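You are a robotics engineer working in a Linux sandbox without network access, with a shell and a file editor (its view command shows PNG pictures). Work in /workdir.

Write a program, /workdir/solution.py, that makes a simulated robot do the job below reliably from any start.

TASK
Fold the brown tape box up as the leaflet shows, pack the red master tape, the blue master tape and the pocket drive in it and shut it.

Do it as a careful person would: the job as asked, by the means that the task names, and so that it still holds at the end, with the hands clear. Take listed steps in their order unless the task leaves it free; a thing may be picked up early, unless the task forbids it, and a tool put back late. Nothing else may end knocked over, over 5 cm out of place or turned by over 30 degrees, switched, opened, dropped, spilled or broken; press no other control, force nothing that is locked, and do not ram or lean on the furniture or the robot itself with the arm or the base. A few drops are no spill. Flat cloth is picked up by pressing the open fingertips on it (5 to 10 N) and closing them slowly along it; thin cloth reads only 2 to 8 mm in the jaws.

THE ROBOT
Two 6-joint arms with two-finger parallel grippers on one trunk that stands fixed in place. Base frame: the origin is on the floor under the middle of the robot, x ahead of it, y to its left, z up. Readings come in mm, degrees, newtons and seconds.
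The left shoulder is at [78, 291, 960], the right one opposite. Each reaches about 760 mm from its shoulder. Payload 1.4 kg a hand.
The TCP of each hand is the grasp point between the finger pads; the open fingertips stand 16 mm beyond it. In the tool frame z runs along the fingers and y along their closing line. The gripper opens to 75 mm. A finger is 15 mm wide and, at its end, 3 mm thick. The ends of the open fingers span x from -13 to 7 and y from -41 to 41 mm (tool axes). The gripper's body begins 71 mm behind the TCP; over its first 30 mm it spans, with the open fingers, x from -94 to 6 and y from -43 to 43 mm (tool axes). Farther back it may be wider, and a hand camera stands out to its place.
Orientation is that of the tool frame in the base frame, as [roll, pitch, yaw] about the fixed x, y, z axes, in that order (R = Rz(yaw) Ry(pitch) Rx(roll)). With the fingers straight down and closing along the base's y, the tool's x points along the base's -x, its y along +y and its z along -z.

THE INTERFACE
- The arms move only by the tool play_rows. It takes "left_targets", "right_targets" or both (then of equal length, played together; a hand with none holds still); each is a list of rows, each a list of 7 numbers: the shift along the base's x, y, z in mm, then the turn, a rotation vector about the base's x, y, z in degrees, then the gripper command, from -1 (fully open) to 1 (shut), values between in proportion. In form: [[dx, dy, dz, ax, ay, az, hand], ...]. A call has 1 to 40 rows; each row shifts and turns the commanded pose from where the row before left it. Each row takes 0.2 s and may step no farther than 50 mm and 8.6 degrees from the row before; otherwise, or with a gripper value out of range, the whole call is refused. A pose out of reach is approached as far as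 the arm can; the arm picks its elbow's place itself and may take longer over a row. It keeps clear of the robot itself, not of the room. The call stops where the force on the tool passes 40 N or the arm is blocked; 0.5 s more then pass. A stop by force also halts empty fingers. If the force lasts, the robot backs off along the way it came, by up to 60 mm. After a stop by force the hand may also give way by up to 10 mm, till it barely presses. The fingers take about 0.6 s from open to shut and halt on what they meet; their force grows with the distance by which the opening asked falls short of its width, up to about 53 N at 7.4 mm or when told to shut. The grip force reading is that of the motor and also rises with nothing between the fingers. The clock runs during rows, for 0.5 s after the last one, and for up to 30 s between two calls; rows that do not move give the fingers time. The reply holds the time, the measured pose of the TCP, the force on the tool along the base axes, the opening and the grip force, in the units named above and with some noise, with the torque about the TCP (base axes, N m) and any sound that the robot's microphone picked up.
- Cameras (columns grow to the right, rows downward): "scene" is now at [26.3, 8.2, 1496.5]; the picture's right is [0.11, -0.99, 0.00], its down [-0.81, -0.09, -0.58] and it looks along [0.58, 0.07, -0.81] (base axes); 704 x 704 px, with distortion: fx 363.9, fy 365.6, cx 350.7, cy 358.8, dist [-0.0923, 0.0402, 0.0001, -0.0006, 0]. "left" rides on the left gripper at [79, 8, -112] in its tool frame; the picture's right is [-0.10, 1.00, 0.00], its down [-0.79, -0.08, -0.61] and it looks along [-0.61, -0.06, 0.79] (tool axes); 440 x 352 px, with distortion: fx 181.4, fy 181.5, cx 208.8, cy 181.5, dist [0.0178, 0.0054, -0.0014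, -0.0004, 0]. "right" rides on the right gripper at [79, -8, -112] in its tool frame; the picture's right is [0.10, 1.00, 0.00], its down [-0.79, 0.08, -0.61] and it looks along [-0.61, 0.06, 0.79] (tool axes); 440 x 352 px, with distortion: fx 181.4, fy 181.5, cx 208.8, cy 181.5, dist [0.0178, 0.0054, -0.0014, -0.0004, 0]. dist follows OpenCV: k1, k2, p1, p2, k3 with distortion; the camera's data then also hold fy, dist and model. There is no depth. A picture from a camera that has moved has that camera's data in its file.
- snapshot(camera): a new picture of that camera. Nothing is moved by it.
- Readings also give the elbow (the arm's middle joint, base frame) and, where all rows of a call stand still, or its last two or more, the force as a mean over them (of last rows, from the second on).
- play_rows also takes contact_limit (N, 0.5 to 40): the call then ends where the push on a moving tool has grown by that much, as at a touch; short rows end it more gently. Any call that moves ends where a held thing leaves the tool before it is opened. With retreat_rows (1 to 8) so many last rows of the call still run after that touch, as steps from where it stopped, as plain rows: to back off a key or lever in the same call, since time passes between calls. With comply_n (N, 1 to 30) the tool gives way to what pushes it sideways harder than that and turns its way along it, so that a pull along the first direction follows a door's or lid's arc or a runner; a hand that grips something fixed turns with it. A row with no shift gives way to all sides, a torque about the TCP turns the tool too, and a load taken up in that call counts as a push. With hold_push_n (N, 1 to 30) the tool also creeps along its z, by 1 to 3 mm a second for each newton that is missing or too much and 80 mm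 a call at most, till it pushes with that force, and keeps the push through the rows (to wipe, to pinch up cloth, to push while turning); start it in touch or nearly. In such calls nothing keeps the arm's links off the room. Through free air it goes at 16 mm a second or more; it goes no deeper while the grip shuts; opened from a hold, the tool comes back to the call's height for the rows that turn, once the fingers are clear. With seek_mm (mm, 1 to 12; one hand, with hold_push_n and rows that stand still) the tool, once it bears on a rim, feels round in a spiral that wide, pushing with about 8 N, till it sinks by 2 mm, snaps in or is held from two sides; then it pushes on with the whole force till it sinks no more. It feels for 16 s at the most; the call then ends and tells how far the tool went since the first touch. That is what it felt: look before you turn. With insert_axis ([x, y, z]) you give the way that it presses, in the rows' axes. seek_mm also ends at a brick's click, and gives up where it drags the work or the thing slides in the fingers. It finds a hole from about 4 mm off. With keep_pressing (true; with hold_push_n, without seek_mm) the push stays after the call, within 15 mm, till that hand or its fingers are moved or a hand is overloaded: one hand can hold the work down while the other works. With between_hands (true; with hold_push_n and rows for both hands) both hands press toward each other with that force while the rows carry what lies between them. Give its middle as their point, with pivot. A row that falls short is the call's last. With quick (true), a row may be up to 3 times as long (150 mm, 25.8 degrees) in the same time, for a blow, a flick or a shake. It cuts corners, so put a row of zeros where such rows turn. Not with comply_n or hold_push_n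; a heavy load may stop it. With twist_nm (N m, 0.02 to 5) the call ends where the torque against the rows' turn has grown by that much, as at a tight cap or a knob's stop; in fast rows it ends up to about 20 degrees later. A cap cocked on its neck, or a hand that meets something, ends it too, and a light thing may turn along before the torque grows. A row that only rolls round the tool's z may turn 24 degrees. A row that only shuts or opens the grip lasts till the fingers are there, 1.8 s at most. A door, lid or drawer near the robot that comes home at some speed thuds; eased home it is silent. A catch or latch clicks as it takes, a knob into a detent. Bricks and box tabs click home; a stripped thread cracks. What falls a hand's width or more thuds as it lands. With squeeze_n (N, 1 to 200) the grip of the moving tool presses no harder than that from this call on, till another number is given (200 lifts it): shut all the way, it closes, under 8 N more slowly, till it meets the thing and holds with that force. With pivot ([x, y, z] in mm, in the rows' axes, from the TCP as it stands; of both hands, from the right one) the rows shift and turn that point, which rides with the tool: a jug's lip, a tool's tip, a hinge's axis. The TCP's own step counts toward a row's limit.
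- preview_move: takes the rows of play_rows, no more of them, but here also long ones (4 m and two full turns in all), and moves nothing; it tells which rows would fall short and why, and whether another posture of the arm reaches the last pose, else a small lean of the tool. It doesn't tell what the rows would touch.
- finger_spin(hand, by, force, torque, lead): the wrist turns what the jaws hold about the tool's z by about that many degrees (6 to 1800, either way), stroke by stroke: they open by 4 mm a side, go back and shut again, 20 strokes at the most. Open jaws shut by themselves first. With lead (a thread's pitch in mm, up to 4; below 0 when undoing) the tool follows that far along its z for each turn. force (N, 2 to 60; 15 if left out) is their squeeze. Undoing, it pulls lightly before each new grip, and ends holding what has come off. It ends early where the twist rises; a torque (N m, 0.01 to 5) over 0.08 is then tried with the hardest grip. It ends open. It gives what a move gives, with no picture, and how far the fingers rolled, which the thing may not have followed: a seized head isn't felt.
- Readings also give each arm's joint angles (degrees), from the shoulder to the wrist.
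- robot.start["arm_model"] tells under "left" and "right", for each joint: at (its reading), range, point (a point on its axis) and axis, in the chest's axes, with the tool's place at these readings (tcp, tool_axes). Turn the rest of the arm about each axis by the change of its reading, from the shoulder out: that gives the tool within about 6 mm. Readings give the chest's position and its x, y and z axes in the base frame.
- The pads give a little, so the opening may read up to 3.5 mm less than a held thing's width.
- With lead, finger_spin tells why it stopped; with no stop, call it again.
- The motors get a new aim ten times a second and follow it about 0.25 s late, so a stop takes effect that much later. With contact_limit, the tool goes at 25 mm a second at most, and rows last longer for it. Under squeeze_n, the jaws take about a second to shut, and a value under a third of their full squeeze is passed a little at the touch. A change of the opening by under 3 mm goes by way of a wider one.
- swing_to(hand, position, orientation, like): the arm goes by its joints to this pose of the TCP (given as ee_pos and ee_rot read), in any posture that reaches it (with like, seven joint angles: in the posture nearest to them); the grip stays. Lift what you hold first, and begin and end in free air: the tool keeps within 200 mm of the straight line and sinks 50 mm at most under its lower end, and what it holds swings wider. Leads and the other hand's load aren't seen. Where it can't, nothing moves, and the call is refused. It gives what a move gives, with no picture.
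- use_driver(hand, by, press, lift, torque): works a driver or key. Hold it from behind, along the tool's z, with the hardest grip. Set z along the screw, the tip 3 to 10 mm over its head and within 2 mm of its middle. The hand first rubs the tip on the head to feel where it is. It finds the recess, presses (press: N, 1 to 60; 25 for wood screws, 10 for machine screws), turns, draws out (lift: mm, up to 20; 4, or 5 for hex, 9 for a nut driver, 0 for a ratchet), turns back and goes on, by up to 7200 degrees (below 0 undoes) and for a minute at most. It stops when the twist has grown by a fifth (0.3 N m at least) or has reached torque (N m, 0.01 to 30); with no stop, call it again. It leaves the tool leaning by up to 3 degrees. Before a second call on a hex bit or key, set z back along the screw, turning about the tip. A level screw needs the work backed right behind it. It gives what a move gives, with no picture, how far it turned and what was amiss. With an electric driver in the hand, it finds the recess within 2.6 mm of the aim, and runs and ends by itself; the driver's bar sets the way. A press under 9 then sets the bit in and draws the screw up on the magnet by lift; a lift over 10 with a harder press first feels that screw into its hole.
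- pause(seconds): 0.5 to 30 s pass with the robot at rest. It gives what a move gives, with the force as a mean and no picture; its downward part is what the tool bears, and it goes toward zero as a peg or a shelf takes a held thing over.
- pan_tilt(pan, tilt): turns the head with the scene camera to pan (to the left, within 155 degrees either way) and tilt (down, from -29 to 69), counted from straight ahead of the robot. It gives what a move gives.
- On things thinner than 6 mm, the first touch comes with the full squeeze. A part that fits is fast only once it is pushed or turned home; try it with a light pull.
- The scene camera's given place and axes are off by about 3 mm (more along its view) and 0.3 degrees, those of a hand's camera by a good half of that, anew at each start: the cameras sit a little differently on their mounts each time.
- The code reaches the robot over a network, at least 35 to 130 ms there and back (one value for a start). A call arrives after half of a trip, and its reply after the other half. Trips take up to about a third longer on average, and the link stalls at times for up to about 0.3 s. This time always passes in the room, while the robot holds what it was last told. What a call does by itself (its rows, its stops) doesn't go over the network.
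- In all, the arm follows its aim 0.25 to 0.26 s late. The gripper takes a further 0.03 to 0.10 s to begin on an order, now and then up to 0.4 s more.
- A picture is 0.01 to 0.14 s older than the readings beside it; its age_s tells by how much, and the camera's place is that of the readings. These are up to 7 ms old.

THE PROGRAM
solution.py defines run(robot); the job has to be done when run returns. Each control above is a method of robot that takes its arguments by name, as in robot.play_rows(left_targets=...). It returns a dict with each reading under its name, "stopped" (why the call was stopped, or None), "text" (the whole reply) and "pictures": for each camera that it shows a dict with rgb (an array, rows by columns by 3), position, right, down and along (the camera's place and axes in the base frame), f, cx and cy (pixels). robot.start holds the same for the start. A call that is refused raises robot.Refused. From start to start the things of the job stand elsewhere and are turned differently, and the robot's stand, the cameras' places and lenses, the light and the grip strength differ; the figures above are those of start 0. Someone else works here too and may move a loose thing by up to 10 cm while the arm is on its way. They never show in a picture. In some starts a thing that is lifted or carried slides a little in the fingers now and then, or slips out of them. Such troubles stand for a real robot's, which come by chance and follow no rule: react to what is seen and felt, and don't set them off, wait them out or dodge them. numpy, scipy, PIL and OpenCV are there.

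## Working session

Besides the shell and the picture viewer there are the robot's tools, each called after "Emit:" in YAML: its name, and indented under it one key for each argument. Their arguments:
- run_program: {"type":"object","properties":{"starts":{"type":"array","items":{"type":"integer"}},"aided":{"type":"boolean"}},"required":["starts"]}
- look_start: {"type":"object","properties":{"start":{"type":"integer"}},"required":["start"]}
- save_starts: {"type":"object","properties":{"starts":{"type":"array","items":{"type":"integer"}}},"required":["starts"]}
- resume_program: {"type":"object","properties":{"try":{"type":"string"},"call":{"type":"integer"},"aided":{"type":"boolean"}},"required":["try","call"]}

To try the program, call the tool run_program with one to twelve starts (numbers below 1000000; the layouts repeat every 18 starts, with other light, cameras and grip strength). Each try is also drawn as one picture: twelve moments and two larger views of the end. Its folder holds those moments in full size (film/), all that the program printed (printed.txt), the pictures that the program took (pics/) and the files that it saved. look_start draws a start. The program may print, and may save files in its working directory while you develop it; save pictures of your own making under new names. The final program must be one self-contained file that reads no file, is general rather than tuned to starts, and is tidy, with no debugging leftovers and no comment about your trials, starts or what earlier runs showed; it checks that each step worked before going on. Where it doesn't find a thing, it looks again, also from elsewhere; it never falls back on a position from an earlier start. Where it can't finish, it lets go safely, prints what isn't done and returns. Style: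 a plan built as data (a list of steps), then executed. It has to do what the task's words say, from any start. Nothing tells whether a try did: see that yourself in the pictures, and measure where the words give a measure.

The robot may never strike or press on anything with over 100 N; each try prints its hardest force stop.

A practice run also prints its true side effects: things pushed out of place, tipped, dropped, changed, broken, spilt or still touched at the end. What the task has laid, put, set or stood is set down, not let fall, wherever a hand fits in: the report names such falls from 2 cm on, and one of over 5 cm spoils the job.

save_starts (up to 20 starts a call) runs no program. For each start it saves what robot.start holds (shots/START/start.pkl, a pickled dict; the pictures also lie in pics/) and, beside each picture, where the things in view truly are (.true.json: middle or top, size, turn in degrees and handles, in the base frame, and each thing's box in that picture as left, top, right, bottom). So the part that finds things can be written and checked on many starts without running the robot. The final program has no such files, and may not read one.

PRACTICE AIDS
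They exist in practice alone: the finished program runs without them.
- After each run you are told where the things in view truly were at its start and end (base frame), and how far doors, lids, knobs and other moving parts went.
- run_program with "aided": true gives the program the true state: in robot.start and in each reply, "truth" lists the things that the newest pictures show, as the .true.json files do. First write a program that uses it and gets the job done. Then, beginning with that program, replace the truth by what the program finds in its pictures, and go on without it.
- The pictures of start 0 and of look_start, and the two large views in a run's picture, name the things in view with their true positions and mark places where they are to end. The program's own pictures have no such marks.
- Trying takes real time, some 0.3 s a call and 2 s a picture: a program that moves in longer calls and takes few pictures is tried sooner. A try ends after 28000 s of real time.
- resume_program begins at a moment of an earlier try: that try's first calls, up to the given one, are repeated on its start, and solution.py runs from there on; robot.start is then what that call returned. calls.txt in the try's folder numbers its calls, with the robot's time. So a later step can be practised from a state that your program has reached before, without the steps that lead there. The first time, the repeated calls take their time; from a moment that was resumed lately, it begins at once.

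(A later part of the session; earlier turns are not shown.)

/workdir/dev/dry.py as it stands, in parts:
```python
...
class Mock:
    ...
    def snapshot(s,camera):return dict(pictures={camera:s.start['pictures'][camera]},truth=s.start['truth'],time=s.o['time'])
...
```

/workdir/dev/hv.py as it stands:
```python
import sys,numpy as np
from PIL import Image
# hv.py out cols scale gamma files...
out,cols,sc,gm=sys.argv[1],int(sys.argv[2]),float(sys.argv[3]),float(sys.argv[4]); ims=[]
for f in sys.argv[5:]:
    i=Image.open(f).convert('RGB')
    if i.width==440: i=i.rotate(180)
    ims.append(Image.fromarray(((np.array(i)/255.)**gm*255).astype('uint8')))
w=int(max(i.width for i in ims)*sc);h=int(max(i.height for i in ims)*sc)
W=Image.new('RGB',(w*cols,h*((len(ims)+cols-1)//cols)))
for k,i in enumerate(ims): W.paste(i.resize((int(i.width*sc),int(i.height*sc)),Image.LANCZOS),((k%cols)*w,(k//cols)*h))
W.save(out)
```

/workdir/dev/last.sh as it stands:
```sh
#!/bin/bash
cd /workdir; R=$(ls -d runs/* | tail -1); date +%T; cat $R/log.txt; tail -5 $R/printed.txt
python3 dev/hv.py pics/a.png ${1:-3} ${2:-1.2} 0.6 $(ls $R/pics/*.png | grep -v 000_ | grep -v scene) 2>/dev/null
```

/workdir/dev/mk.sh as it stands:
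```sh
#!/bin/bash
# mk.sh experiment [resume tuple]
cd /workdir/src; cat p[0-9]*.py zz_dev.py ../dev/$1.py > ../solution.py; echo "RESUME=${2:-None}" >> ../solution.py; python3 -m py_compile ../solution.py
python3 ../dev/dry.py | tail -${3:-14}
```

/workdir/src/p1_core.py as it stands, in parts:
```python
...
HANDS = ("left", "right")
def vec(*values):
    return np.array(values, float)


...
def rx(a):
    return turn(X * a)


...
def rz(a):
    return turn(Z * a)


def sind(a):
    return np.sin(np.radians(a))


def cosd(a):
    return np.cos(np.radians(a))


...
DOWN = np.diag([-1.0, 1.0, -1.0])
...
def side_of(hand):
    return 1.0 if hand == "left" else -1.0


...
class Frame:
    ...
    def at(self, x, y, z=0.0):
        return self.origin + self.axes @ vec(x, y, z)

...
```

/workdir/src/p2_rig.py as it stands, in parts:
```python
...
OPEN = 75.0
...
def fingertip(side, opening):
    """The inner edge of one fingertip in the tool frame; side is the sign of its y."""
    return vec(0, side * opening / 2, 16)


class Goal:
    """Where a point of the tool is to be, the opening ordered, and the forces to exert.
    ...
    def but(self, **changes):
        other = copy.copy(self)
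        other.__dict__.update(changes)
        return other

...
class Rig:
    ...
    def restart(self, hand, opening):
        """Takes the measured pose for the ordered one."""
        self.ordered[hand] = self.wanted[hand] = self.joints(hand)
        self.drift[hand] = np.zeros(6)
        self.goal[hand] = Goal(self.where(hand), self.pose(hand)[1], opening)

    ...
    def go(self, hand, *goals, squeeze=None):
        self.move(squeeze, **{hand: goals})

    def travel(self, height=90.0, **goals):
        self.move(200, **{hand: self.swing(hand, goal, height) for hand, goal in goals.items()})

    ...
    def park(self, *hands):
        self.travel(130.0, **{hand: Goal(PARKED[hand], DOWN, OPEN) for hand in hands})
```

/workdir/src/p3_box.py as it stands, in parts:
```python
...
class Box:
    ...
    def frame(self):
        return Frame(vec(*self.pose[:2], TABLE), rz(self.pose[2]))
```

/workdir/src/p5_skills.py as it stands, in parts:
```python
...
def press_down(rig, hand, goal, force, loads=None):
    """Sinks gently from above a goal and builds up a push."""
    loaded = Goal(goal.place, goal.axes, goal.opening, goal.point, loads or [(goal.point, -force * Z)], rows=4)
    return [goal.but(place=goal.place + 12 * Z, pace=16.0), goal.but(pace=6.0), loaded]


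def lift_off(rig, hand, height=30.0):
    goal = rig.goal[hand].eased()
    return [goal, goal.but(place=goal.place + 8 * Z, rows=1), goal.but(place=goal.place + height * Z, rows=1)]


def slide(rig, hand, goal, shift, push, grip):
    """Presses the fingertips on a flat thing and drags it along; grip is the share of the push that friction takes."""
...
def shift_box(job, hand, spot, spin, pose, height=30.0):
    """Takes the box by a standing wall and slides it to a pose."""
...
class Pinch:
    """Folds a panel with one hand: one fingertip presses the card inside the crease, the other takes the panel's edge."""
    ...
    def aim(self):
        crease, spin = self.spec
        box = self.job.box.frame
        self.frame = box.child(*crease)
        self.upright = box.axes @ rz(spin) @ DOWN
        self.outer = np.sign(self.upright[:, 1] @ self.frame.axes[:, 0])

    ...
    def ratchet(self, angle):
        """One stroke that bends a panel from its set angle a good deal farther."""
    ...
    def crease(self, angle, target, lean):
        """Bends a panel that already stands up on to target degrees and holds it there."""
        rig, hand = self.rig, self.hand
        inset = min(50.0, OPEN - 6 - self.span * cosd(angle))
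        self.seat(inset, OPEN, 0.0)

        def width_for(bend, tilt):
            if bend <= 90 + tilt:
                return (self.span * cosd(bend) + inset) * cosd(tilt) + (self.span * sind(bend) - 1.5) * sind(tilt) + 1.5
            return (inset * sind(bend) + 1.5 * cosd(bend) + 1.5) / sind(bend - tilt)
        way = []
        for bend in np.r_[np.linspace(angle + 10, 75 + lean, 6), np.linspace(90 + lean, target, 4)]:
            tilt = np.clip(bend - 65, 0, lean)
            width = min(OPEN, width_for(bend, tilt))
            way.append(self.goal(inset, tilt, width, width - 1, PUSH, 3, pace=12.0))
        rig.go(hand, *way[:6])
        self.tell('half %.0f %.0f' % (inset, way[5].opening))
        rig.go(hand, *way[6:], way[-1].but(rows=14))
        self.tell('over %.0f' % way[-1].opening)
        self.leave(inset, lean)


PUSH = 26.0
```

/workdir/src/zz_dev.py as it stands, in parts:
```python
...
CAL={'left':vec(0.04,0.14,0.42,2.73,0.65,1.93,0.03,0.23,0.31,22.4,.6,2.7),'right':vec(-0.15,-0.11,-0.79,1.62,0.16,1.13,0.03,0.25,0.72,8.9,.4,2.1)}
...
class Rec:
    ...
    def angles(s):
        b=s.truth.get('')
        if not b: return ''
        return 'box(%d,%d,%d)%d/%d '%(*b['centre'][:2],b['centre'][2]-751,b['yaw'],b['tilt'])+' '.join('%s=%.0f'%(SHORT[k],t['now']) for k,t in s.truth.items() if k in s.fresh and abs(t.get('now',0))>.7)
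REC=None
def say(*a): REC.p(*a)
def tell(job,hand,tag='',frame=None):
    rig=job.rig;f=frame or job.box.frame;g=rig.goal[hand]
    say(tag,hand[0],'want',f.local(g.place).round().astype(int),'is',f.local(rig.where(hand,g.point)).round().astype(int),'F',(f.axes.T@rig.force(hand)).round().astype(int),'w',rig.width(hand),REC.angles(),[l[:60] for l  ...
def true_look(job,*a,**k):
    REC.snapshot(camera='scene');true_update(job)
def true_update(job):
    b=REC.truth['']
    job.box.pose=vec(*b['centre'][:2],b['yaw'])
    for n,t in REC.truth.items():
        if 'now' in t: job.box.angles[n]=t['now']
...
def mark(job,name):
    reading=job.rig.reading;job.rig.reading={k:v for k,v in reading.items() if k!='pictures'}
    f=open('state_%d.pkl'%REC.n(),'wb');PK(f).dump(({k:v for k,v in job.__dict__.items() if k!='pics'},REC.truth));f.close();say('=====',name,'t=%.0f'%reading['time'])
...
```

Emit:
resume_program:
  try: "028_start14"
  call: 53
  aided: true

```text
start 14: the program ran to its end; ended at 163 s after 11 calls; force stops 1, the hardest at 40 N; side effects: none; picture: runs/030_start14/film.png
truly, at the start (base frame, mm): brown tape box middle [331.0, 69.0, 751.0], turned 7.0 degrees; master tape middle [359.0, -167.0, 760.0], turned -66.0 degrees; brown tape box inside top [331.0, 70.0, 753.0], turned 7.0 degrees; master tape middle [283.0, -289.0, 758.0], turned 136.0 degrees; pocket drive middle [508.0, -250.0, 760.0], turned 91.0 degrees; brown tape box left side middle [215.0, 54.0, 751.0], turned to -0.0 degrees (shut 90.0, open 0.0); brown tape box front wall middle [347.0, -53.0, 751.0], turned to -0.0 degrees (shut 90.0, open 0.0); brown tape box left front ear middle [231.0, -68.0, 751.0], turned to -0.0 degrees (shut 90.0, open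 0.0); brown tape box back wall middle [316.0, 190.0, 751.0], turned to 0.0 degrees (shut 90.0, open 0.0); brown tape box left back ear middle [200.0, 175.0, 751.0], turned to 0.0 degrees (shut 90.0, open 0.0); brown tape box wall top middle [350.0, -81.0, 751.0], turned to -0.0 degrees (shut 90.0, open 0.0); brown tape box right side middle [448.0, 83.0, 751.0], turned to -0.0 degrees (shut 90.0, open 0.0); brown tape box inner wall middle [354.0, -110.0, 751.0], turned to 0.0 degrees (shut 90.0, open 0.0); brown tape box right front ear middle [463.0, -38.0, 751.0], turned to -0.0 degrees (shut 90.0, open 0.0); brown tape box right back ear middle [432.0, 204.0, 751.0], turned to 0.0 degrees (shut 90.0, open 0.0); brown tape box lid middle [302.0, 306.0, 751.0], turned to 0.0 degrees (shut 90.0, open 0.0)
truly, at the end (base frame, mm): brown tape box middle [225.0, 114.0, 751.0], turned 1.0 degrees; master tape middle [397.0, -254.0, 758.0], turned -66.0 degrees; brown tape box inside top [225.0, 116.0, 753.0], turned 1.0 degrees; master tape middle [283.0, -289.0, 758.0], turned 136.0 degrees; pocket drive middle [508.0, -250.0, 760.0], turned 91.0 degrees; brown tape box right side middle [338.0, 115.0, 764.0], turned to 29.6 degrees (shut 90.0, open 0.0); brown tape box right front ear middle [339.0, -7.0, 764.0], turned to 0.0 degrees (shut 90.0, open 0.0); brown tape box right back ear middle [337.0, 237.0, 764.0], turned to 0.2 degrees (shut 90.0, open 0.0); brown tape box front wall middle [226.0, -8.0, 752.0], turned to 0.1 degrees (shut 90.0, open 0.0); leaflet middle [668.0, 325.0, 883.0], turned -90.0 degrees; brown tape box wall top middle [226.0, -37.0, 752.0], turned to 0.1 degrees (shut 90.0, open 0.0); brown tape box inner wall middle [226.0, -65.0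, 752.0], turned to -0.1 degrees (shut 90.0, open 0.0); brown tape box back wall middle [224.0, 237.0, 751.0], turned to 0.0 degrees (shut 90.0, open 0.0); brown tape box right lid wing middle [330.0, 358.0, 752.0], turned to 0.9 degrees (shut 90.0, open 0.0); brown tape box lid middle [223.0, 354.0, 751.0], turned to -0.0 degrees (shut 90.0, open 0.0); brown tape box left side middle [108.0, 113.0, 751.0], turned to -0.2 degrees (shut 90.0, open 0.0)
truly, parts that move: brown tape box left side turns from 90 (shut) to 0 (open) degrees: -0 at the start, -0.2 to 0.3 on the way, -0.2 at the end; brown tape box front wall turns from 90 (shut) to 0 (open) degrees: -0 at the start, -0.1 to 0.7 on the way, 0.1 at the end; brown tape box left front ear turns from 90 (shut) to 0 (open) degrees: -0 at the start, -0 to 0.3 on the way, 0.1 at the end; brown tape box back wall turns from 90 (shut) to 0 (open) degrees: 0 at the start, -0.1 to 2.6 on the way, 0 at the end; brown tape box left back ear turns from 90 (shut) to 0 (open) degrees: 0 at the start, 0 to 0.2 on the way, 0.2 at the end; brown tape box wall top turns from 90 (shut) to 0 (open) degrees: -0 at the start, -0 to 0.3 on the way, 0.1 at the end; brown tape box right side turns from 90 (shut) to 0 (open) degrees: -0 at the start, -0 to 103 on the way, 29.6 at the end; brown tape box inner wall turns from 90 (shut) to 0 (open) degrees: 0 at the start, -0.1 to 0 on the way, -0.1 at the end
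```

```bash
/workdir/dev/last.sh; ls /workdir/runs | tail -1; head -3 /workdir/runs/030*/calls.txt
```

```text
04:42:25
#53 75 10 0.4 (-40, 0) [225. 114.   1.]
#55 slide l want [-40  61   1] is [34 35 74] F [0 0 0] w 75.1 box(225,114,0)1/0 fS=30 
#57 0 10 0.4 (0, 40) [225. 114.   1.]
#59 slide l want [  1 100   1] is [91 78 71] F [ 1 -1  0] w 0.2 box(225,114,0)1/0 fS=30 fW=1 
#61 0 16 0.5 (40, 0) [225. 114.   1.]
#63 slide l want [40 59  1] is [204   3  68] F [-1  1  1] w 0.2 box(225,114,0)1/0 fS=30 fW=1 
#64 Traceback (most recent call last):
  File "solution.py", line 571, in run
    try: main(job)
         ~~~~^^^^^
  File "solution.py", line 589, in main
    slide(rig,'left',Goal(job.box.frame.at(0,60,1),DOWN,w),vec(*d,0),N,mu)
    ~~~~~^^^^^^^^^^^^^^^^^^^^^^^^^^^^^^^^^^^^^^^^^^^^^^^^^^^^^^^^^^^^^^^^^
  File "solution.py", line 421, in slide
    rig.go(hand, end.but(place=vec(*here[:2], goal.place[2]), force=-push * Z, rows=2))
    ~~~~~~^^^^^^^^^^^^^^^^^^^^^^^^^^^^^^^^^^^^^^^^^^^^^^^^^^^^^^^^^^^^^^^^^^^^^^^^^^^^^
  File "solution.py", line 332, in go
    self.move(squeeze, **{hand: goals})
    ~~~~~~~~~^^^^^^^^^^^^^^^^^^^^^^^^^^
  File "solution.py", line 329, in move
    raise Trouble("a move was stopped: " + (self.reading["stopped"] or short[0]))
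<run_path>.Trouble: a move was stopped: row 12 (row 12: joint 4 at its end (1 is at the shoulder); short by 6.0 mm and 1.0 degrees)

#64 wall 26 sim 163.1
030_start14
1 3.5 s play_rows
2 3.6 s snapshot
3 6.5 s play_rowsls: cannot access 'runs/030_start14/pics/*.png': No such file or directory
```

```bash
cd /workdir/src && cat >> p5_skills.py <<'E'


def hold_down(job, hand, y, push=18.0, lean=12.0):
    """Presses the shut fingertips on the box, the hand leaning away from the other one."""
    box = job.box.frame
    goal = Goal(box.at(0, y, 1), box.axes @ rx(-side_of(hand) * lean) @ DOWN, 0)
    job.rig.travel(**{hand: goal.but(place=goal.place + 60 * Z)})
    job.rig.go(hand, *press_down(job.rig, hand, goal, push))


def fold_ear(job, hand, side, end, start, target):
    """Sweeps an ear round its crease with the shut fingers; side and end are the signs of its x and y."""
    rig, box = job.rig, job.box.frame
    axes, middle, half = box.axes @ DOWN, vec(-8, 0, 16), vec(15, 9, 0)

    def goal(angle, gap=0.0, push=0.0, height=33.0):
        along, outward = vec(-side * sind(angle), end * cosd(angle), 0), vec(side * cosd(angle), end * sind(angle), 0)
        place = vec(side * 91.5, end * 93.5, height) + 38 * along + (1.5 + gap + np.abs(outward) @ half) * outward
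        return Goal(box.at(*place), axes, 0, middle, [(middle, -push * box.axes @ outward)], pace=14.0)
    rig.travel(**{hand: goal(start, 10, height=70)}, height=75.0)
    rig.go(hand, goal(start, 10), *[goal(angle, push=2.5) for angle in np.linspace(start, target, 11)], goal(target, push=2.5).but(rows=12))
    tell(job, hand, 'ear')
    rig.go(hand, *[goal(angle, 3) for angle in np.linspace(target, 80, 5)[1:]], goal(80, 3, height=70).but(pace=25.0))


def roll_front(job):
    rig, box = job.rig, job.box.frame

    def lifting(y, z, width, force=(0, 0), lean=35.0):
        point = vec(0, width / 2 + 4, 16)
        return Goal(box.at(0, y, z), box.axes @ rx(lean) @ DOWN, width, point, [(point, box.axes @ vec(0, *force))], pace=12.0)

    def rolling(y, z, lean, width, push, angle):
        outer, inner = fingertip(-1, width), fingertip(1, width)
        force = push * box.axes @ vec(0, -sind(angle), -cosd(angle))
        return Goal(box.at(0, y, z), box.axes @ rx(lean) @ DOWN, width, outer, [(inner, force), (outer, -force * vec(1, 1, 0))], pace=10.0)
    rig.travel(right=lifting(-215, 50, 0), height=75.0)
    rig.go("right", lifting(-215, 9, 0), lifting(-190, 9, 0, (2, 1)))
    tell(job, 'right', 'under')
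    rig.go("right", lifting(-183, 30, 0, (4, 3)), lifting(-165, 50, 0, (4, 3)))
    tell(job, 'right', 'lift')
    rig.go("right", lifting(-140, 64, 10, (5, 2)), lifting(-110, 70, 30, (6, 0)))
    tell(job, 'right', 'lift')
    rig.go("right", lifting(-85, 70, 45, (5, -3)), lifting(-62, 67, 50, (4, -6)))
    tell(job, 'right', 'up'); REC.snapshot(camera='scene')
    rig.go("right", rolling(-100, 30, 31, 47, 10, 0))
    tell(job, 'right', 'level')
    rig.go("right", rolling(-100, 28, 15, 40, 12, 25), rolling(-100, 27, 2, 33, 13, 45))
    tell(job, 'right', '45'); REC.snapshot(camera='scene')
    rig.go("right", rolling(-100, 20, 0, 22, 13, 70), rolling(-99, 16, 0, 14, 10, 80))
    tell(job, 'right', '80')
    rig.go("right", rolling(-99, 14, 0, 9, 0, 90).but(opening=0, rows=5))
    tell(job, 'right', 'shut')
    rig.go("right", rolling(-105, 14, 0, 21, 0, 90).but(rows=3), rolling(-105, 80, 0, 21, 0, 90).but(pace=25.0))
    tell(job, 'right', 'off')
E
cat > ../dev/common.py <<'E'
def fold(job,name,hand,crease,span,spin,target,lean):
    P=Pinch(job,hand,crease,span,spin);true_update(job);P.aim();ang=lambda:job.box.angles[name]+(job.box.angles['wall top'] if name=='inner wall' else 0)
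    job.rig.travel(**{hand:P.goal(19,-3,OPEN,OPEN,height=45+span*sind(ang()))});extra=8;full=False
    for i in range(9):
        true_update(job);P.aim();a=ang();say(name,a)
        if a>=target-4: break
        if full: extra+=(target-a)*1.3
        if a<28: P.ratchet(a)
        elif a<55: P.crease(a,125,lean)
        else: P.crease(a,target*1.5+13+extra,lean);full=True
    job.rig.go(hand,*lift_off(job.rig,hand,70))
def prelude(job):
    rig=job.rig;rig.errors=CAL
    for h in HANDS: rig.restart(h,OPEN)
    rig.park(*HANDS);true_look(job)
    slide(rig,'right',Goal(vec(359,-167,750+17),rz(24)@DOWN,30),vec(40,-90,0),6,.3);rig.park('right')
def ears(job):
    rig=job.rig
    for end,hand,other in((1,'left','right'),(-1,'right','left')):
        true_update(job);hold_down(job,other,-end*125)
        for side in(1,-1):
            true_update(job);fold_ear(job,hand,side,end,0,145);say(REC.angles())
        rig.go(other,*lift_off(rig,other,70));rig.park(*HANDS);true_look(job);say(REC.angles())
def front(job):
    rig=job.rig
    fold(job,'inner wall','right',(0,-151,-90),53.5,0,28,30);rig.park('right');true_look(job);mark(job,'precreased')
    hold_down(job,'left',20,22,20);true_update(job);roll_front(job);rig.go('left',*lift_off(rig,'left',70));rig.park(*HANDS);true_look(job);say(REC.angles())
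E
sed -i 's#zz_dev.py ../dev/$1.py#zz_dev.py ../dev/common.py ../dev/$1.py#' ../dev/mk.sh
cat > ../dev/f3.py <<'E'
def main(job):
    rig=job.rig;prelude(job)
    for w,N,mu,d in((75,10,.4,(40,0)),(0,10,.4,(0,40)),(0,16,.5,(-40,0)),(75,16,.5,(0,-40)),(75,6,.5,(40,30)),(0,6,.5,(-20,-10))):
        true_update(job);say(w,N,mu,d,job.box.pose)
        slide(rig,'left',Goal(job.box.frame.at(0,60,1),DOWN,w),vec(*d,0),N,mu)
    true_update(job);say(job.box.pose)
    fold(job,'far side','left',(91.5,10,0),51.5,-90,90,35);true_update(job)
    shift_box(job,'left',(93,30),-90,vec(380,110,0));rig.park('left');true_look(job);mark(job,'shifted')
    fold(job,'near side','left',(-91.5,10,180),51.5,-90,90,35);rig.park('left');true_look(job);mark(job,'near')
    ears(job);mark(job,'ears');front(job);mark(job,'front')
E
../dev/mk.sh f3
```

```text
#194 wall 0 sim 410.6000000000002
```

Emit:
run_program:
  starts: [14]
  aided: true

```text
start 14: the program ran to its end; ended at 197 s after 77 calls; force stops 0; side effects: none; picture: runs/031_start14/film.png
truly, at the start (base frame, mm): brown tape box middle [331.0, 69.0, 751.0], turned 7.0 degrees; master tape middle [359.0, -167.0, 760.0], turned -66.0 degrees; brown tape box inside top [331.0, 70.0, 753.0], turned 7.0 degrees; master tape middle [283.0, -289.0, 758.0], turned 136.0 degrees; pocket drive middle [508.0, -250.0, 760.0], turned 91.0 degrees; brown tape box left side middle [215.0, 54.0, 751.0], turned to -0.0 degrees (shut 90.0, open 0.0); brown tape box front wall middle [347.0, -53.0, 751.0], turned to -0.0 degrees (shut 90.0, open 0.0); brown tape box left front ear middle [231.0, -68.0, 751.0], turned to -0.0 degrees (shut 90.0, open 0.0); brown tape box back wall middle [316.0, 190.0, 751.0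], turned to 0.0 degrees (shut 90.0, open 0.0); brown tape box left back ear middle [200.0, 175.0, 751.0], turned to 0.0 degrees (shut 90.0, open 0.0); brown tape box wall top middle [350.0, -81.0, 751.0], turned to -0.0 degrees (shut 90.0, open 0.0); brown tape box right side middle [448.0, 83.0, 751.0], turned to -0.0 degrees (shut 90.0, open 0.0); brown tape box inner wall middle [354.0, -110.0, 751.0], turned to 0.0 degrees (shut 90.0, open 0.0); brown tape box right front ear middle [463.0, -38.0, 751.0], turned to -0.0 degrees (shut 90.0, open 0.0); brown tape box right back ear middle [432.0, 204.0, 751.0], turned to 0.0 degrees (shut 90.0, open 0.0); brown tape box lid middle [302.0, 306.0, 751.0], turned to 0.0 degrees (shut 90.0, open 0.0)
truly, at the end (base frame, mm): brown tape box middle [379.0, 110.0, 752.0], turned 0.0 degrees; master tape middle [396.0, -250.0, 758.0], turned -66.0 degrees; brown tape box inside top [379.0, 111.0, 753.0], turned 0.0 degrees; master tape middle [283.0, -289.0, 758.0], turned 136.0 degrees; pocket drive middle [508.0, -250.0, 760.0], turned 91.0 degrees; brown tape box left side middle [261.0, 110.0, 752.0], turned to 0.4 degrees (shut 90.0, open 0.0); brown tape box left back ear middle [261.0, 231.0, 752.0], turned to 0.2 degrees (shut 90.0, open 0.0); brown tape box left front ear middle [262.0, -13.0, 752.0], turned to 0.5 degrees (shut 90.0, open 0.0); brown tape box back wall middle [378.0, 232.0, 752.0], turned to -0.0 degrees (shut 90.0, open 0.0); brown tape box front wall middle [379.0, -13.0, 752.0], turned to 0.4 degrees (shut 90.0, open 0.0); brown tape box wall top middle [379.0, -41.0, 752.0], turned to -0.1 degrees (shut 90.0, open 0.0); brown tape box right side middle [472.0, 110.0, 777.0], turned to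 85.4 degrees (shut 90.0, open 0.0); brown tape box inner wall middle [379.0, -70.0, 752.0], turned to -0.1 degrees (shut 90.0, open 0.0); brown tape box left lid wing middle [271.0, 352.0, 752.0], turned to 0.1 degrees (shut 90.0, open 0.0); brown tape box right back ear middle [476.0, 231.0, 777.0], turned to -8.4 degrees (shut 90.0, open 0.0); brown tape box right front ear middle [477.0, -12.0, 777.0], turned to -8.2 degrees (shut 90.0, open 0.0)
truly, parts that move: brown tape box left side turns from 90 (shut) to 0 (open) degrees: -0 at the start, -0 to 0.4 on the way, 0.4 at the end; brown tape box front wall turns from 90 (shut) to 0 (open) degrees: -0 at the start, -0 to 0.6 on the way, 0.4 at the end; brown tape box left front ear turns from 90 (shut) to 0 (open) degrees: -0 at the start, -0 to 0.6 on the way, 0.5 at the end; brown tape box back wall turns from 90 (shut) to 0 (open) degrees: 0 at the start, 0 to 0.3 on the way, -0 at the end; brown tape box left back ear turns from 90 (shut) to 0 (open) degrees: 0 at the start, 0 to 0.3 on the way, 0.2 at the end; brown tape box wall top turns from 90 (shut) to 0 (open) degrees: -0 at the start, -0.1 to -0 on the way, -0.1 at the end; brown tape box right side turns from 90 (shut) to 0 (open) degrees: -0 at the start, -0 to 146.8 on the way, 85.4 at the end; brown tape box inner wall turns from 90 (shut) to 0 (open) degrees: 0 at the start, -0.1 to 0 on the way, -0.1 at the end
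```

```bash
/workdir/dev/last.sh
```

```text
04:48:14
#4 slide r want [  28 -332   17] is [  26 -333   16] F [0 1 5] w 29.9 box(331,69,0)7/0  
#7 75 10 0.4 (40, 0) [331.  69.   7.]
#9 slide l want [40 55  1] is [30 59  1] F [-5  2  8] w 75.0 box(352,69,0)8/0  
#11 0 10 0.4 (0, 40) [353.  69.   8.]
#13 slide l want [  6 100   1] is [ 4 99  1] F [ 0 -5 10] w 0.3 box(353,97,0)8/0  
#15 0 16 0.5 (-40, 0) [353.  97.   8.]
#17 slide l want [-40  66   1] is [-64  74   2] F [ 6 -1 13] w 0.3 box(304,104,0)8/0  
#19 75 16 0.5 (0, -40) [304. 104.   8.]
#21 slide l want [-6 20  1] is [-5 13  2] F [ 0  5 14] w 74.9 box(304,72,0)7/0  
#23 75 6 0.5 (40, 30) [304.  72.   7.]
#25 slide l want [43 85  1] is [39 87  2] F [-2 -1  6] w 74.9 box(324,88,0)8/0  
#27 0 6 0.5 (-20, -10) [324.  88.   8.]
#29 slide l want [-21  53   1] is [-21  51   3] F [4 1 7] w 0.0 box(311,82,0)8/0  
#31 [311.  82.   8.]
#32 far side 0.3
#34 shut in [-19.7  -4.9] out [50.3 -8.3] w 70.1 F [ 1 26] box(313,82,0)8/0 
#35 tilt in [-21.3  -3. ] out [19.8  4.2] w 41.8 F [ 4 21] box(312,82,0)8/0 fS=4
#36 far side 3.9
#38 shut in [-18.7  -4.8] out [50.  -8.2] w 68.8 F [ 0 26] box(313,82,0)8/0 fS=4
#39 tilt in [-21.5  -2.7] out [25.1 25.7] w 54.6 F [ 6 23] box(307,82,0)7/0 fS=44
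#40 far side 20.7
#42 shut in [-20.   -3.4] out [47.3 -6.4] w 67.4 F [ 2 25] box(309,82,0)7/0 fS=21
#43 tilt in [-24.3  -2.6] out [23.6 21.7] w 53.7 F [ 6 23] box(307,82,0)7/0 fS=64
#44 far side 28.8
#46 half 24 33 in [-26.   -2.6] out [ 0.8 15. ] w 32.0 F [ 5 25] box(306,82,0)7/0 fS=104
#47 over 19 in [-25.8  -2.6] out [-11.2   7.1] w 17.5 F [ 5 24] box(306,82,0)7/0 fS=120
#48 far side 67.2
#50 half 49 53 in [-58.8  -3.4] out [-14.3  24.7] w 52.6 F [ 1 28] box(306,82,0)7/0 fS=111
#51 over 22 in [-48.7  -2.3] out [-29.4  11.2] w 23.6 F [ 4 24] box(306,82,0)7/0 fS=142 fFE=-17 fBE=-16
#52 far side 80.4
#54 half 50 54 in [-58.6  -2. ] out [-14.6  26.5] w 52.4 F [ 2 27] box(306,82,0)7/0 fS=111 fFE=-2 fBE=-2
#55 over 13 in [-44.7   1.5] out [-33.3   9.9] w 14.1 F [ 6 23] box(304,82,0)7/0 fS=147 fFE=-23 fBE=-24
#56 far side 85.3
#58 half 50 54 in [-58.4  -2.9] out [-14.   25.6] w 52.7 F [ 2 26] box(303,82,0)7/0 fS=110 fFE=-6 fBE=-6
#59 over 6 in [-42.4   2.2] out [-35.4   7.4] w 8.7 F [ 6 24] box(296,83,0)6/0 fS=144 fFE=-19 fBE=-19
#60 far side 85.3
#62 half 50 54 in [-57.7  -2.6] out [-13.7  25.8] w 52.3 F [ 1 27] box(295,83,0)6/0 fS=111 fFE=-6 fBE=-7
#63 over -2 in [-33.4  11.7] out [-31.4  13.4] w 2.6 F [ 4 26] box(293,81,0)7/0 fS=135 fFE=-7 fBE=-8
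#64 far side 85.3
#66 half 50 54 in [-57.   -2.4] out [-13.5  26.2] w 52.1 F [ 2 27] box(293,81,0)7/0 fS=110 fFE=-8 fBE=-8
#67 over -14 in [-36.2  11. ] out [-34.1  12.7] w 2.7 F [ 6 27] box(288,79,0)7/0 fS=135 fFE=-7 fBE=-7
#72 shift l want [191  38  30] is [190  39  30] F [-2  1  0] w 2.0 box(378,110,2)0/1 fS=89 fFE=-8 fBE=-8 
#75 ===== shifted t=189
#76 near side 0.4
#77 f.goal(inset, -3, width, width, height=9, pace=16.0), self.goal(inset, -3, width, width, pace=5.0),
    ~~~~~~~~~~~^^^^^^^^^^^^^^^^^^^^^^^^^^^^^^^^^^^^^^^^^^^^^^^^^^^^^^^^^^^^^^^^^^^^^^^^^^^^^^^^^^^^^^^^^^^^^^^^^^^^^^^^^^^^^^^^^^
                self.goal(inset, -3, width, width, 10, outer=outer, rows=2), self.goal(inset, -3, width, width, PUSH, outer=outer, rows=3), squeeze=200)
                ^^^^^^^^^^^^^^^^^^^^^^^^^^^^^^^^^^^^^^^^^^^^^^^^^^^^^^^^^^^^^^^^^^^^^^^^^^^^^^^^^^^^^^^^^^^^^^^^^^^^^^^^^^^^^^^^^^^^^^^^^^^^^^^^^^^^^^^^
  File "solution.py", line 332, in go
    self.move(squeeze, **{hand: goals})
    ~~~~~~~~~^^^^^^^^^^^^^^^^^^^^^^^^^^
  File "solution.py", line 329, in move
    raise Trouble("a move was stopped: " + (self.reading["stopped"] or short[0]))
<run_path>.Trouble: a move was stopped: row 8 (row 8: the arm would meet the robot's body; short by 4.0 mm and 1.0 degrees)

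#77 wall 228 sim 196.8
```

```bash
cd /workdir/src && sed -i 's/way\[-1\].but(rows=14)/way[-1].but(rows=24)/' p5_skills.py && python3 - <<'E'
s=open('../dev/common.py').read()
s=s.replace("if a>=target-4: break","if a>=target-(13 if 'side' in name else 4): break")
open('../dev/common.py','w').write(s)
E
cat > ../dev/f3.py <<'E'
def main(job):
    rig=job.rig;prelude(job)
    fold(job,'far side','left',(91.5,10,0),51.5,-90,90,35);true_update(job)
    shift_box(job,'left',(93,30),-90,vec(400,130,12));rig.park('left');true_look(job);mark(job,'shifted')
    fold(job,'near side','left',(-91.5,-10,180),51.5,-90,90,35);rig.park('left');true_look(job);mark(job,'near')
    ears(job);mark(job,'ears');front(job);mark(job,'front')
E
../dev/mk.sh f3
```

```text
#170 wall 0 sim 356.2000000000003
```

Emit:
run_program:
  starts: [14]
  aided: true

```text
start 14: the program ran to its end; ended at 102 s after 38 calls; force stops 1, the hardest at 40 N; side effects: none; picture: runs/032_start14/film.png
truly, at the start (base frame, mm): brown tape box middle [331.0, 69.0, 751.0], turned 7.0 degrees; master tape middle [359.0, -167.0, 760.0], turned -66.0 degrees; brown tape box inside top [331.0, 70.0, 753.0], turned 7.0 degrees; master tape middle [283.0, -289.0, 758.0], turned 136.0 degrees; pocket drive middle [508.0, -250.0, 760.0], turned 91.0 degrees; brown tape box left side middle [215.0, 54.0, 751.0], turned to -0.0 degrees (shut 90.0, open 0.0); brown tape box front wall middle [347.0, -53.0, 751.0], turned to -0.0 degrees (shut 90.0, open 0.0); brown tape box left front ear middle [231.0, -68.0, 751.0], turned to -0.0 degrees (shut 90.0, open 0.0); brown tape box back wall middle [316.0, 190.0, 751.0], turned to 0.0 degrees (shut 90.0, open 0.0); brown tape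 box left back ear middle [200.0, 175.0, 751.0], turned to 0.0 degrees (shut 90.0, open 0.0); brown tape box wall top middle [350.0, -81.0, 751.0], turned to -0.0 degrees (shut 90.0, open 0.0); brown tape box right side middle [448.0, 83.0, 751.0], turned to -0.0 degrees (shut 90.0, open 0.0); brown tape box inner wall middle [354.0, -110.0, 751.0], turned to 0.0 degrees (shut 90.0, open 0.0); brown tape box right front ear middle [463.0, -38.0, 751.0], turned to -0.0 degrees (shut 90.0, open 0.0); brown tape box right back ear middle [432.0, 204.0, 751.0], turned to 0.0 degrees (shut 90.0, open 0.0); brown tape box lid middle [302.0, 306.0, 751.0], turned to 0.0 degrees (shut 90.0, open 0.0)
truly, at the end (base frame, mm): brown tape box middle [397.0, 131.0, 751.0], turned 12.0 degrees; master tape middle [399.0, -257.0, 758.0], turned -66.0 degrees; brown tape box inside top [397.0, 133.0, 753.0], turned 12.0 degrees; master tape middle [283.0, -289.0, 758.0], turned 136.0 degrees; pocket drive middle [508.0, -250.0, 760.0], turned 91.0 degrees; brown tape box left side middle [283.0, 107.0, 752.0], turned to 0.3 degrees (shut 90.0, open 0.0); brown tape box left front ear middle [309.0, -13.0, 752.0], turned to 0.1 degrees (shut 90.0, open 0.0); brown tape box left back ear middle [258.0, 226.0, 752.0], turned to 0.4 degrees (shut 90.0, open 0.0); brown tape box front wall middle [423.0, 12.0, 752.0], turned to 0.1 degrees (shut 90.0, open 0.0); brown tape box back wall middle [372.0, 251.0, 752.0], turned to 0.0 degrees (shut 90.0, open 0.0); brown tape box wall top middle [429.0, -17.0, 752.0], turned to -0.0 degrees (shut 90.0, open 0.0); brown tape box inner wall middle [435.0, -44.0, 752.0], turned to -0.0 degrees (shut 90.0, open 0.0); brown tape box right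 side middle [490.0, 151.0, 777.0], turned to 83.8 degrees (shut 90.0, open 0.0); brown tape box right front ear middle [518.0, 32.0, 777.0], turned to -6.6 degrees (shut 90.0, open 0.0); brown tape box right back ear middle [467.0, 270.0, 776.0], turned to -6.6 degrees (shut 90.0, open 0.0); brown tape box left lid wing middle [242.0, 346.0, 752.0], turned to 0.1 degrees (shut 90.0, open 0.0)
truly, parts that move: brown tape box left side turns from 90 (shut) to 0 (open) degrees: -0 at the start, -0 to 0.3 on the way, 0.3 at the end; brown tape box front wall turns from 90 (shut) to 0 (open) degrees: -0 at the start, -0 to 0.9 on the way, 0.1 at the end; brown tape box left front ear turns from 90 (shut) to 0 (open) degrees: -0 at the start, -0 to 0.1 on the way, 0.1 at the end; brown tape box back wall turns from 90 (shut) to 0 (open) degrees: 0 at the start, 0 to 0.2 on the way, 0 at the end; brown tape box left back ear turns from 90 (shut) to 0 (open) degrees: 0 at the start, 0 to 0.4 on the way, 0.4 at the end; brown tape box wall top turns from 90 (shut) to 0 (open) degrees: -0 at the start, -0 to -0 on the way, -0 at the end; brown tape box right side turns from 90 (shut) to 0 (open) degrees: -0 at the start, -0 to 144.5 on the way, 83.8 at the end; brown tape box inner wall turns from 90 (shut) to 0 (open) degrees: 0 at the start, 0 to 0 on the way, -0 at the end
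```

```bash
/workdir/dev/last.sh | grep -v shut\ in | cut -c1-220
```

```text
04:52:16
#4 slide r want [  28 -332   17] is [  27 -333   17] F [0 1 5] w 29.9 box(331,69,1)7/0  
#8 far side 0.0
#11 tilt in [-28.   -4.2] out [42.1  8.6] w 71.3 F [ 6 25] box(332,69,0)7/0 fS=20
#12 far side 3.6
#15 tilt in [-24.1  -3.6] out [26.3 27.3] w 59.1 F [ 3 22] box(331,69,0)7/0 fS=49
#16 far side 21.6
#19 tilt in [-24.8  -3.8] out [23.5 20.5] w 54.1 F [ 5 22] box(331,69,0)7/0 fS=65
#20 far side 29.6
#22 half 24 33 in [-28.1  -3.7] out [-1.3 14. ] w 32.1 F [ 6 23] box(332,69,0)7/0 FW=1 fS=106
#23 over 19 in [-27.7  -3.4] out [-12.   7.] w 18.8 F [ 5 24] box(332,69,0)7/0 FW=1 fS=120
#24 far side 69.3
#26 half 50 54 in [-59.9  -2.6] out [-15.2  25.6] w 52.9 F [ 2 28] box(332,69,0)7/0 FW=1 fS=112
#27 over 23 in [-50.2  -2.5] out [-31.1  10.9] w 23.3 F [ 4 23] box(332,69,0)7/0 fS=144 fFE=-23 fBE=-23
#28 far side 83.9
#32 shift l want [166  90  30] is [166  93  30] F [-1  0  0] w 2.1 box(399,132,2)12/0 fS=90 fFE=-7 fBE=-7 
#35 ===== shifted t=92
#36 near side 0.2
#38 ^^
  File "solution.py", line 636, in fold
    if a<28: P.ratchet(a)
             ~~~~~~~~~^^^
  File "solution.py", line 480, in ratchet
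    rig.go(hand, self.goal(inset, -3, reach, 0, PUSH, 1, 3 * (angle < 8), rows=1), self.goal(inset, -3, reach, 0, PUSH, 1, 3 * (angle < 8), rows=4), squeeze=11)
    ~~~~~~^^^^^^^^^^^^^^^^^^^^^^^^^^^^^^^^^^^^^^^^^^^^^^^^^^^^^^^^^^^^^^^^^^^^^^^^^^^^^^^^^^^^^^^^^^^^^^^^^^^^^^^^^^^^^^^^^^^^^^^^^^^^^^^^^^^^^^^^^^^^^^^^^^^^^^
  File "solution.py", line 332, in go
    self.move(squeeze, **{hand: goals})
    ~~~~~~~~~^^^^^^^^^^^^^^^^^^^^^^^^^^
  File "solution.py", line 329, in move
    raise Trouble("a move was stopped: " + (self.reading["stopped"] or short[0]))
<run_path>.Trouble: a move was stopped: stopped in row 4 (left hand): the force on the tool passed its limit at 40 N (the readings are from after the stop); the commanded pose is now the measured one

#38 wall 128 sim 101.8
```

```bash
cd /workdir; python3 - <<'E'
import pickle,glob,numpy as np
for r in ('032','031','028'):
  L=pickle.load(open(glob.glob('runs/%s*'%r)[0]+'/log.pkl','rb'))
  F=[np.linalg.norm(o['left_contact_force']) for n,k,o in L if 'left_contact_force' in o];print(r,np.round(F).astype(int).tolist())
  if r=='032':
    for i in (9,10,36,37,38):
      n,k,o=L[i];print(i,o['time'],o['left_ee_pos'],o['left_ee_rot'],o['left_contact_force'],o['left_torque'],o['left_grip_width'],o['left_grasp_force'],o['left_joint angles'])
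      if i>36: print(np.round(k['left_targets'],1).tolist())
E
```

```text
032 [0, 1, 1, 1, 1, 1, 1, 1, 28, 27, 26, 1, 28, 27, 22, 2, 27, 24, 23, 1, 26, 24, 25, 2, 24, 28, 24, 3, 2, 2, 1, 1, 0, 1, 2, 30, 7]
9 25.2 [432.4, 76.4, 761.3] [179.7, 2.9, 94.7] [-0.6, -1.0, 28.0] [-0.02, 0.18, 0.05] 74.7 0.1 [34.7, 52.4, 0.0, 79.0, 46.4, 88.0, -50.6]
10 26.8 [431.4, 75.7, 761.8] [179.7, 3.1, 94.6] [2.2, -1.2, 26.4] [-0.03, 0.97, 0.03] 72.5 14.1 [34.8, 52.2, 0.0, 79.4, 46.2, 87.8, -50.6]
36 97.8 [285.1, 79.5, 811.3] [175.1, 4.0, 100.0] [0.9, -0.5, 1.5] [-0.02, 0.0, 0.03] 73.4 0.1 [49.6, 23.1, 0.0, 117.0, 33.9, 92.2, -30.4]
37 100.4 [276.2, 80.7, 761.7] [177.7, 4.1, 99.7] [2.7, -1.3, 30.2] [0.11, -0.39, -0.03] 72.7 0.0 [49.5, 30.2, 0.0, 120.4, 24.7, 89.9, -30.8]
[[-0.0, 0.0, -12.3, 0.0, 0.0, 0.0, -1.0], [-0.1, 0.1, -12.3, 0.0, 0.0, -0.0, -1.0], [-0.1, 0.1, -12.3, 0.0, 0.0, -0.0, -1.0], [-0.0, 0.0, -4.6, 0.0, 0.0, -0.0, -1.0], [-0.0, 0.0, -4.6, 0.0, 0.0, -0.0, -1.0], [-11.2, 5.4, -10.7, 0.6, 2.7, 0.1, -1.0], [-11.4, 5.7, -10.0, 0.6, 2.8, 0.1, -1.0], [-11.3, 4.8, -7.3, 0.4, 2.8, 0.2, -1.0], [-11.5, 5.0, -6.6, 0.4, 2.8, 0.3, -1.0], [-11.6, 5.1, -6.0, 0.4, 2.8, 0.3, -1.0]]
38 101.8 [284.9, 81.1, 769.4] [176.0, 3.5, 99.7] [0.6, -0.9, 6.5] [-0.03, 0.09, 0.01] 65.0 1.3 [49.2, 29.6, 0.0, 119.1, 26.3, 91.6, -31.0]
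[[10.3, -1.9, 1.1, -0.4, -1.7, -0.0, 1.0], [0.0, 0.0, 0.0, 0.0, 0.0, 0.0, 1.0], [0.0, 0.0, 0.0, 0.0, 0.0, 0.0, 1.0], [0.0, 0.0, 0.0, 0.0, 0.0, 0.0, 1.0], [0.0, 0.0, 0.0, 0.0, 0.0, 0.0, 1.0]]
031 [0, 1, 1, 1, 1, 1, 1, 1, 10, 10, 1, 1, 11, 9, 1, 1, 15, 17, 2, 2, 15, 17, 3, 0, 6, 7, 2, 1, 8, 7, 2, 1, 29, 26, 21, 2, 28, 26, 24, 1, 29, 25, 24, 1, 27, 25, 25, 3, 26, 28, 25, 3, 24, 27, 24, 2, 25, 26, 25, 1, 26, 27, 26, 2, 25, 27, 27, 1, 1, 2, 1, 2, 1, 1, 2, 21]
028 [0, 2, 1, 1, 1, 0, 0, 12, 9, 9, 9, 9, 1, 2, 3, 28, 26, 24, 2, 27, 26, 23, 4, 27, 24, 23, 2, 26, 25, 25, 1, 26, 28, 25, 2, 25, 26, 25, 2, 26, 26, 24, 2, 27, 24, 25, 0, 24, 27, 25, 0, 1, 1]
```

```bash
cd /workdir/src && sed -i 's/^PUSH = 26.0/PUSH = 19.0/' p5_skills.py && python3 - <<'E'
s=open('../dev/common.py').read()
s=s.replace("""        if a<28: P.ratchet(a)
        elif a<55: P.crease(a,125,lean)
        else: P.crease(a,target*1.5+13+extra,lean);full=True
""","""        try:
            if a<27: P.ratchet(a)
            elif a<55: P.crease(a,125,lean)
            else: P.crease(a,target*1.5+13+extra,lean);full=True
        except Trouble as e:
            say(str(e)[:100]);job.rig.go(hand,job.rig.goal[hand].but(opening=OPEN,place=job.rig.goal[hand].place+12*Z,rows=2),squeeze=200)
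""").replace("extra=8;","extra=4;")
open('../dev/common.py','w').write(s)
E
../dev/mk.sh f3
```

```text
#170 wall 0 sim 356.2000000000003
```

Emit:
run_program:
  starts: [14]
  aided: true

```text
start 14: the program ran to its end; ended at 346 s after 152 calls; force stops 6, the hardest at 45 N; side effects: none; picture: runs/033_start14/film.png
truly, at the start (base frame, mm): brown tape box middle [331.0, 69.0, 751.0], turned 7.0 degrees; master tape middle [359.0, -167.0, 760.0], turned -66.0 degrees; brown tape box inside top [331.0, 70.0, 753.0], turned 7.0 degrees; master tape middle [283.0, -289.0, 758.0], turned 136.0 degrees; pocket drive middle [508.0, -250.0, 760.0], turned 91.0 degrees; brown tape box left side middle [215.0, 54.0, 751.0], turned to -0.0 degrees (shut 90.0, open 0.0); brown tape box front wall middle [347.0, -53.0, 751.0], turned to -0.0 degrees (shut 90.0, open 0.0); brown tape box left front ear middle [231.0, -68.0, 751.0], turned to -0.0 degrees (shut 90.0, open 0.0); brown tape box back wall middle [316.0, 190.0, 751.0], turned to 0.0 degrees (shut 90.0, open 0.0); brown tape box left back ear middle [200.0, 175.0, 751.0], turned to 0.0 degrees (shut 90.0, open 0.0); brown tape box wall top middle [350.0, -81.0, 751.0], turned to -0.0 degrees (shut 90.0, open 0.0); brown tape box right side middle [448.0, 83.0, 751.0], turned to -0.0 degrees (shut 90.0, open 0.0); brown tape box inner wall middle [354.0, -110.0, 751.0], turned to 0.0 degrees (shut 90.0, open 0.0); brown tape box right front ear middle [463.0, -38.0, 751.0], turned to -0.0 degrees (shut 90.0, open 0.0); brown tape box right back ear middle [432.0, 204.0, 751.0], turned to 0.0 degrees (shut 90.0, open 0.0); brown tape box lid middle [302.0, 306.0, 751.0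], turned to 0.0 degrees (shut 90.0, open 0.0)
truly, at the end (base frame, mm): brown tape box middle [375.0, 92.0, 751.0], turned -4.0 degrees; master tape middle [399.0, -257.0, 758.0], turned -66.0 degrees; brown tape box inside top [375.0, 94.0, 753.0], turned -4.0 degrees; master tape middle [283.0, -289.0, 758.0], turned 136.0 degrees; pocket drive middle [508.0, -250.0, 760.0], turned 91.0 degrees; brown tape box left lid wing middle [285.0, 342.0, 752.0], turned to 0.0 degrees (shut 90.0, open 0.0); brown tape box lid flap middle [399.0, 443.0, 752.0], turned to 0.0 degrees (shut 90.0, open 0.0); brown tape box left back ear middle [266.0, 222.0, 752.0], turned to 0.1 degrees (shut 90.0, open 0.0); brown tape box lid middle [391.0, 331.0, 751.0], turned to -0.0 degrees (shut 90.0, open 0.0); brown tape box back wall middle [383.0, 214.0, 751.0], turned to 0.0 degrees (shut 90.0, open 0.0); brown tape box right lid wing middle [498.0, 327.0, 752.0], turned to 0.7 degrees (shut 90.0, open 0.0); brown tape box left side middle [258.0, 100.0, 752.0], turned to 0.1 degrees (shut 90.0, open 0.0); brown tape box right back ear middle [492.0, 206.0, 770.0], turned to -1.2 degrees (shut 90.0, open 0.0)
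truly, parts that move: brown tape box left side turns from 90 (shut) to 0 (open) degrees: -0 at the start, -0 to 0.1 on the way, 0.1 at the end; brown tape box front wall turns from 90 (shut) to 0 (open) degrees: -0 at the start, -0.2 to 2.4 on the way, 0 at the end; brown tape box left front ear turns from 90 (shut) to 0 (open) degrees: -0 at the start, -0 to 0.4 on the way, 0.3 at the end; brown tape box back wall turns from 90 (shut) to 0 (open) degrees: 0 at the start, -0.1 to 2.3 on the way, 0 at the end; brown tape box left back ear turns from 90 (shut) to 0 (open) degrees: 0 at the start, 0 to 0.2 on the way, 0.1 at the end; brown tape box wall top turns from 90 (shut) to 0 (open) degrees: -0 at the start, -0.1 to 54.4 on the way, 30.8 at the end; brown tape box right side turns from 90 (shut) to 0 (open) degrees: -0 at the start, -0 to 105.1 on the way, 48.2 at the end; brown tape box inner wall turns from 90 (shut) to 0 (open) degrees: 0 at the start, -0.6 to 21.2 on the way, 5.4 at the end
```

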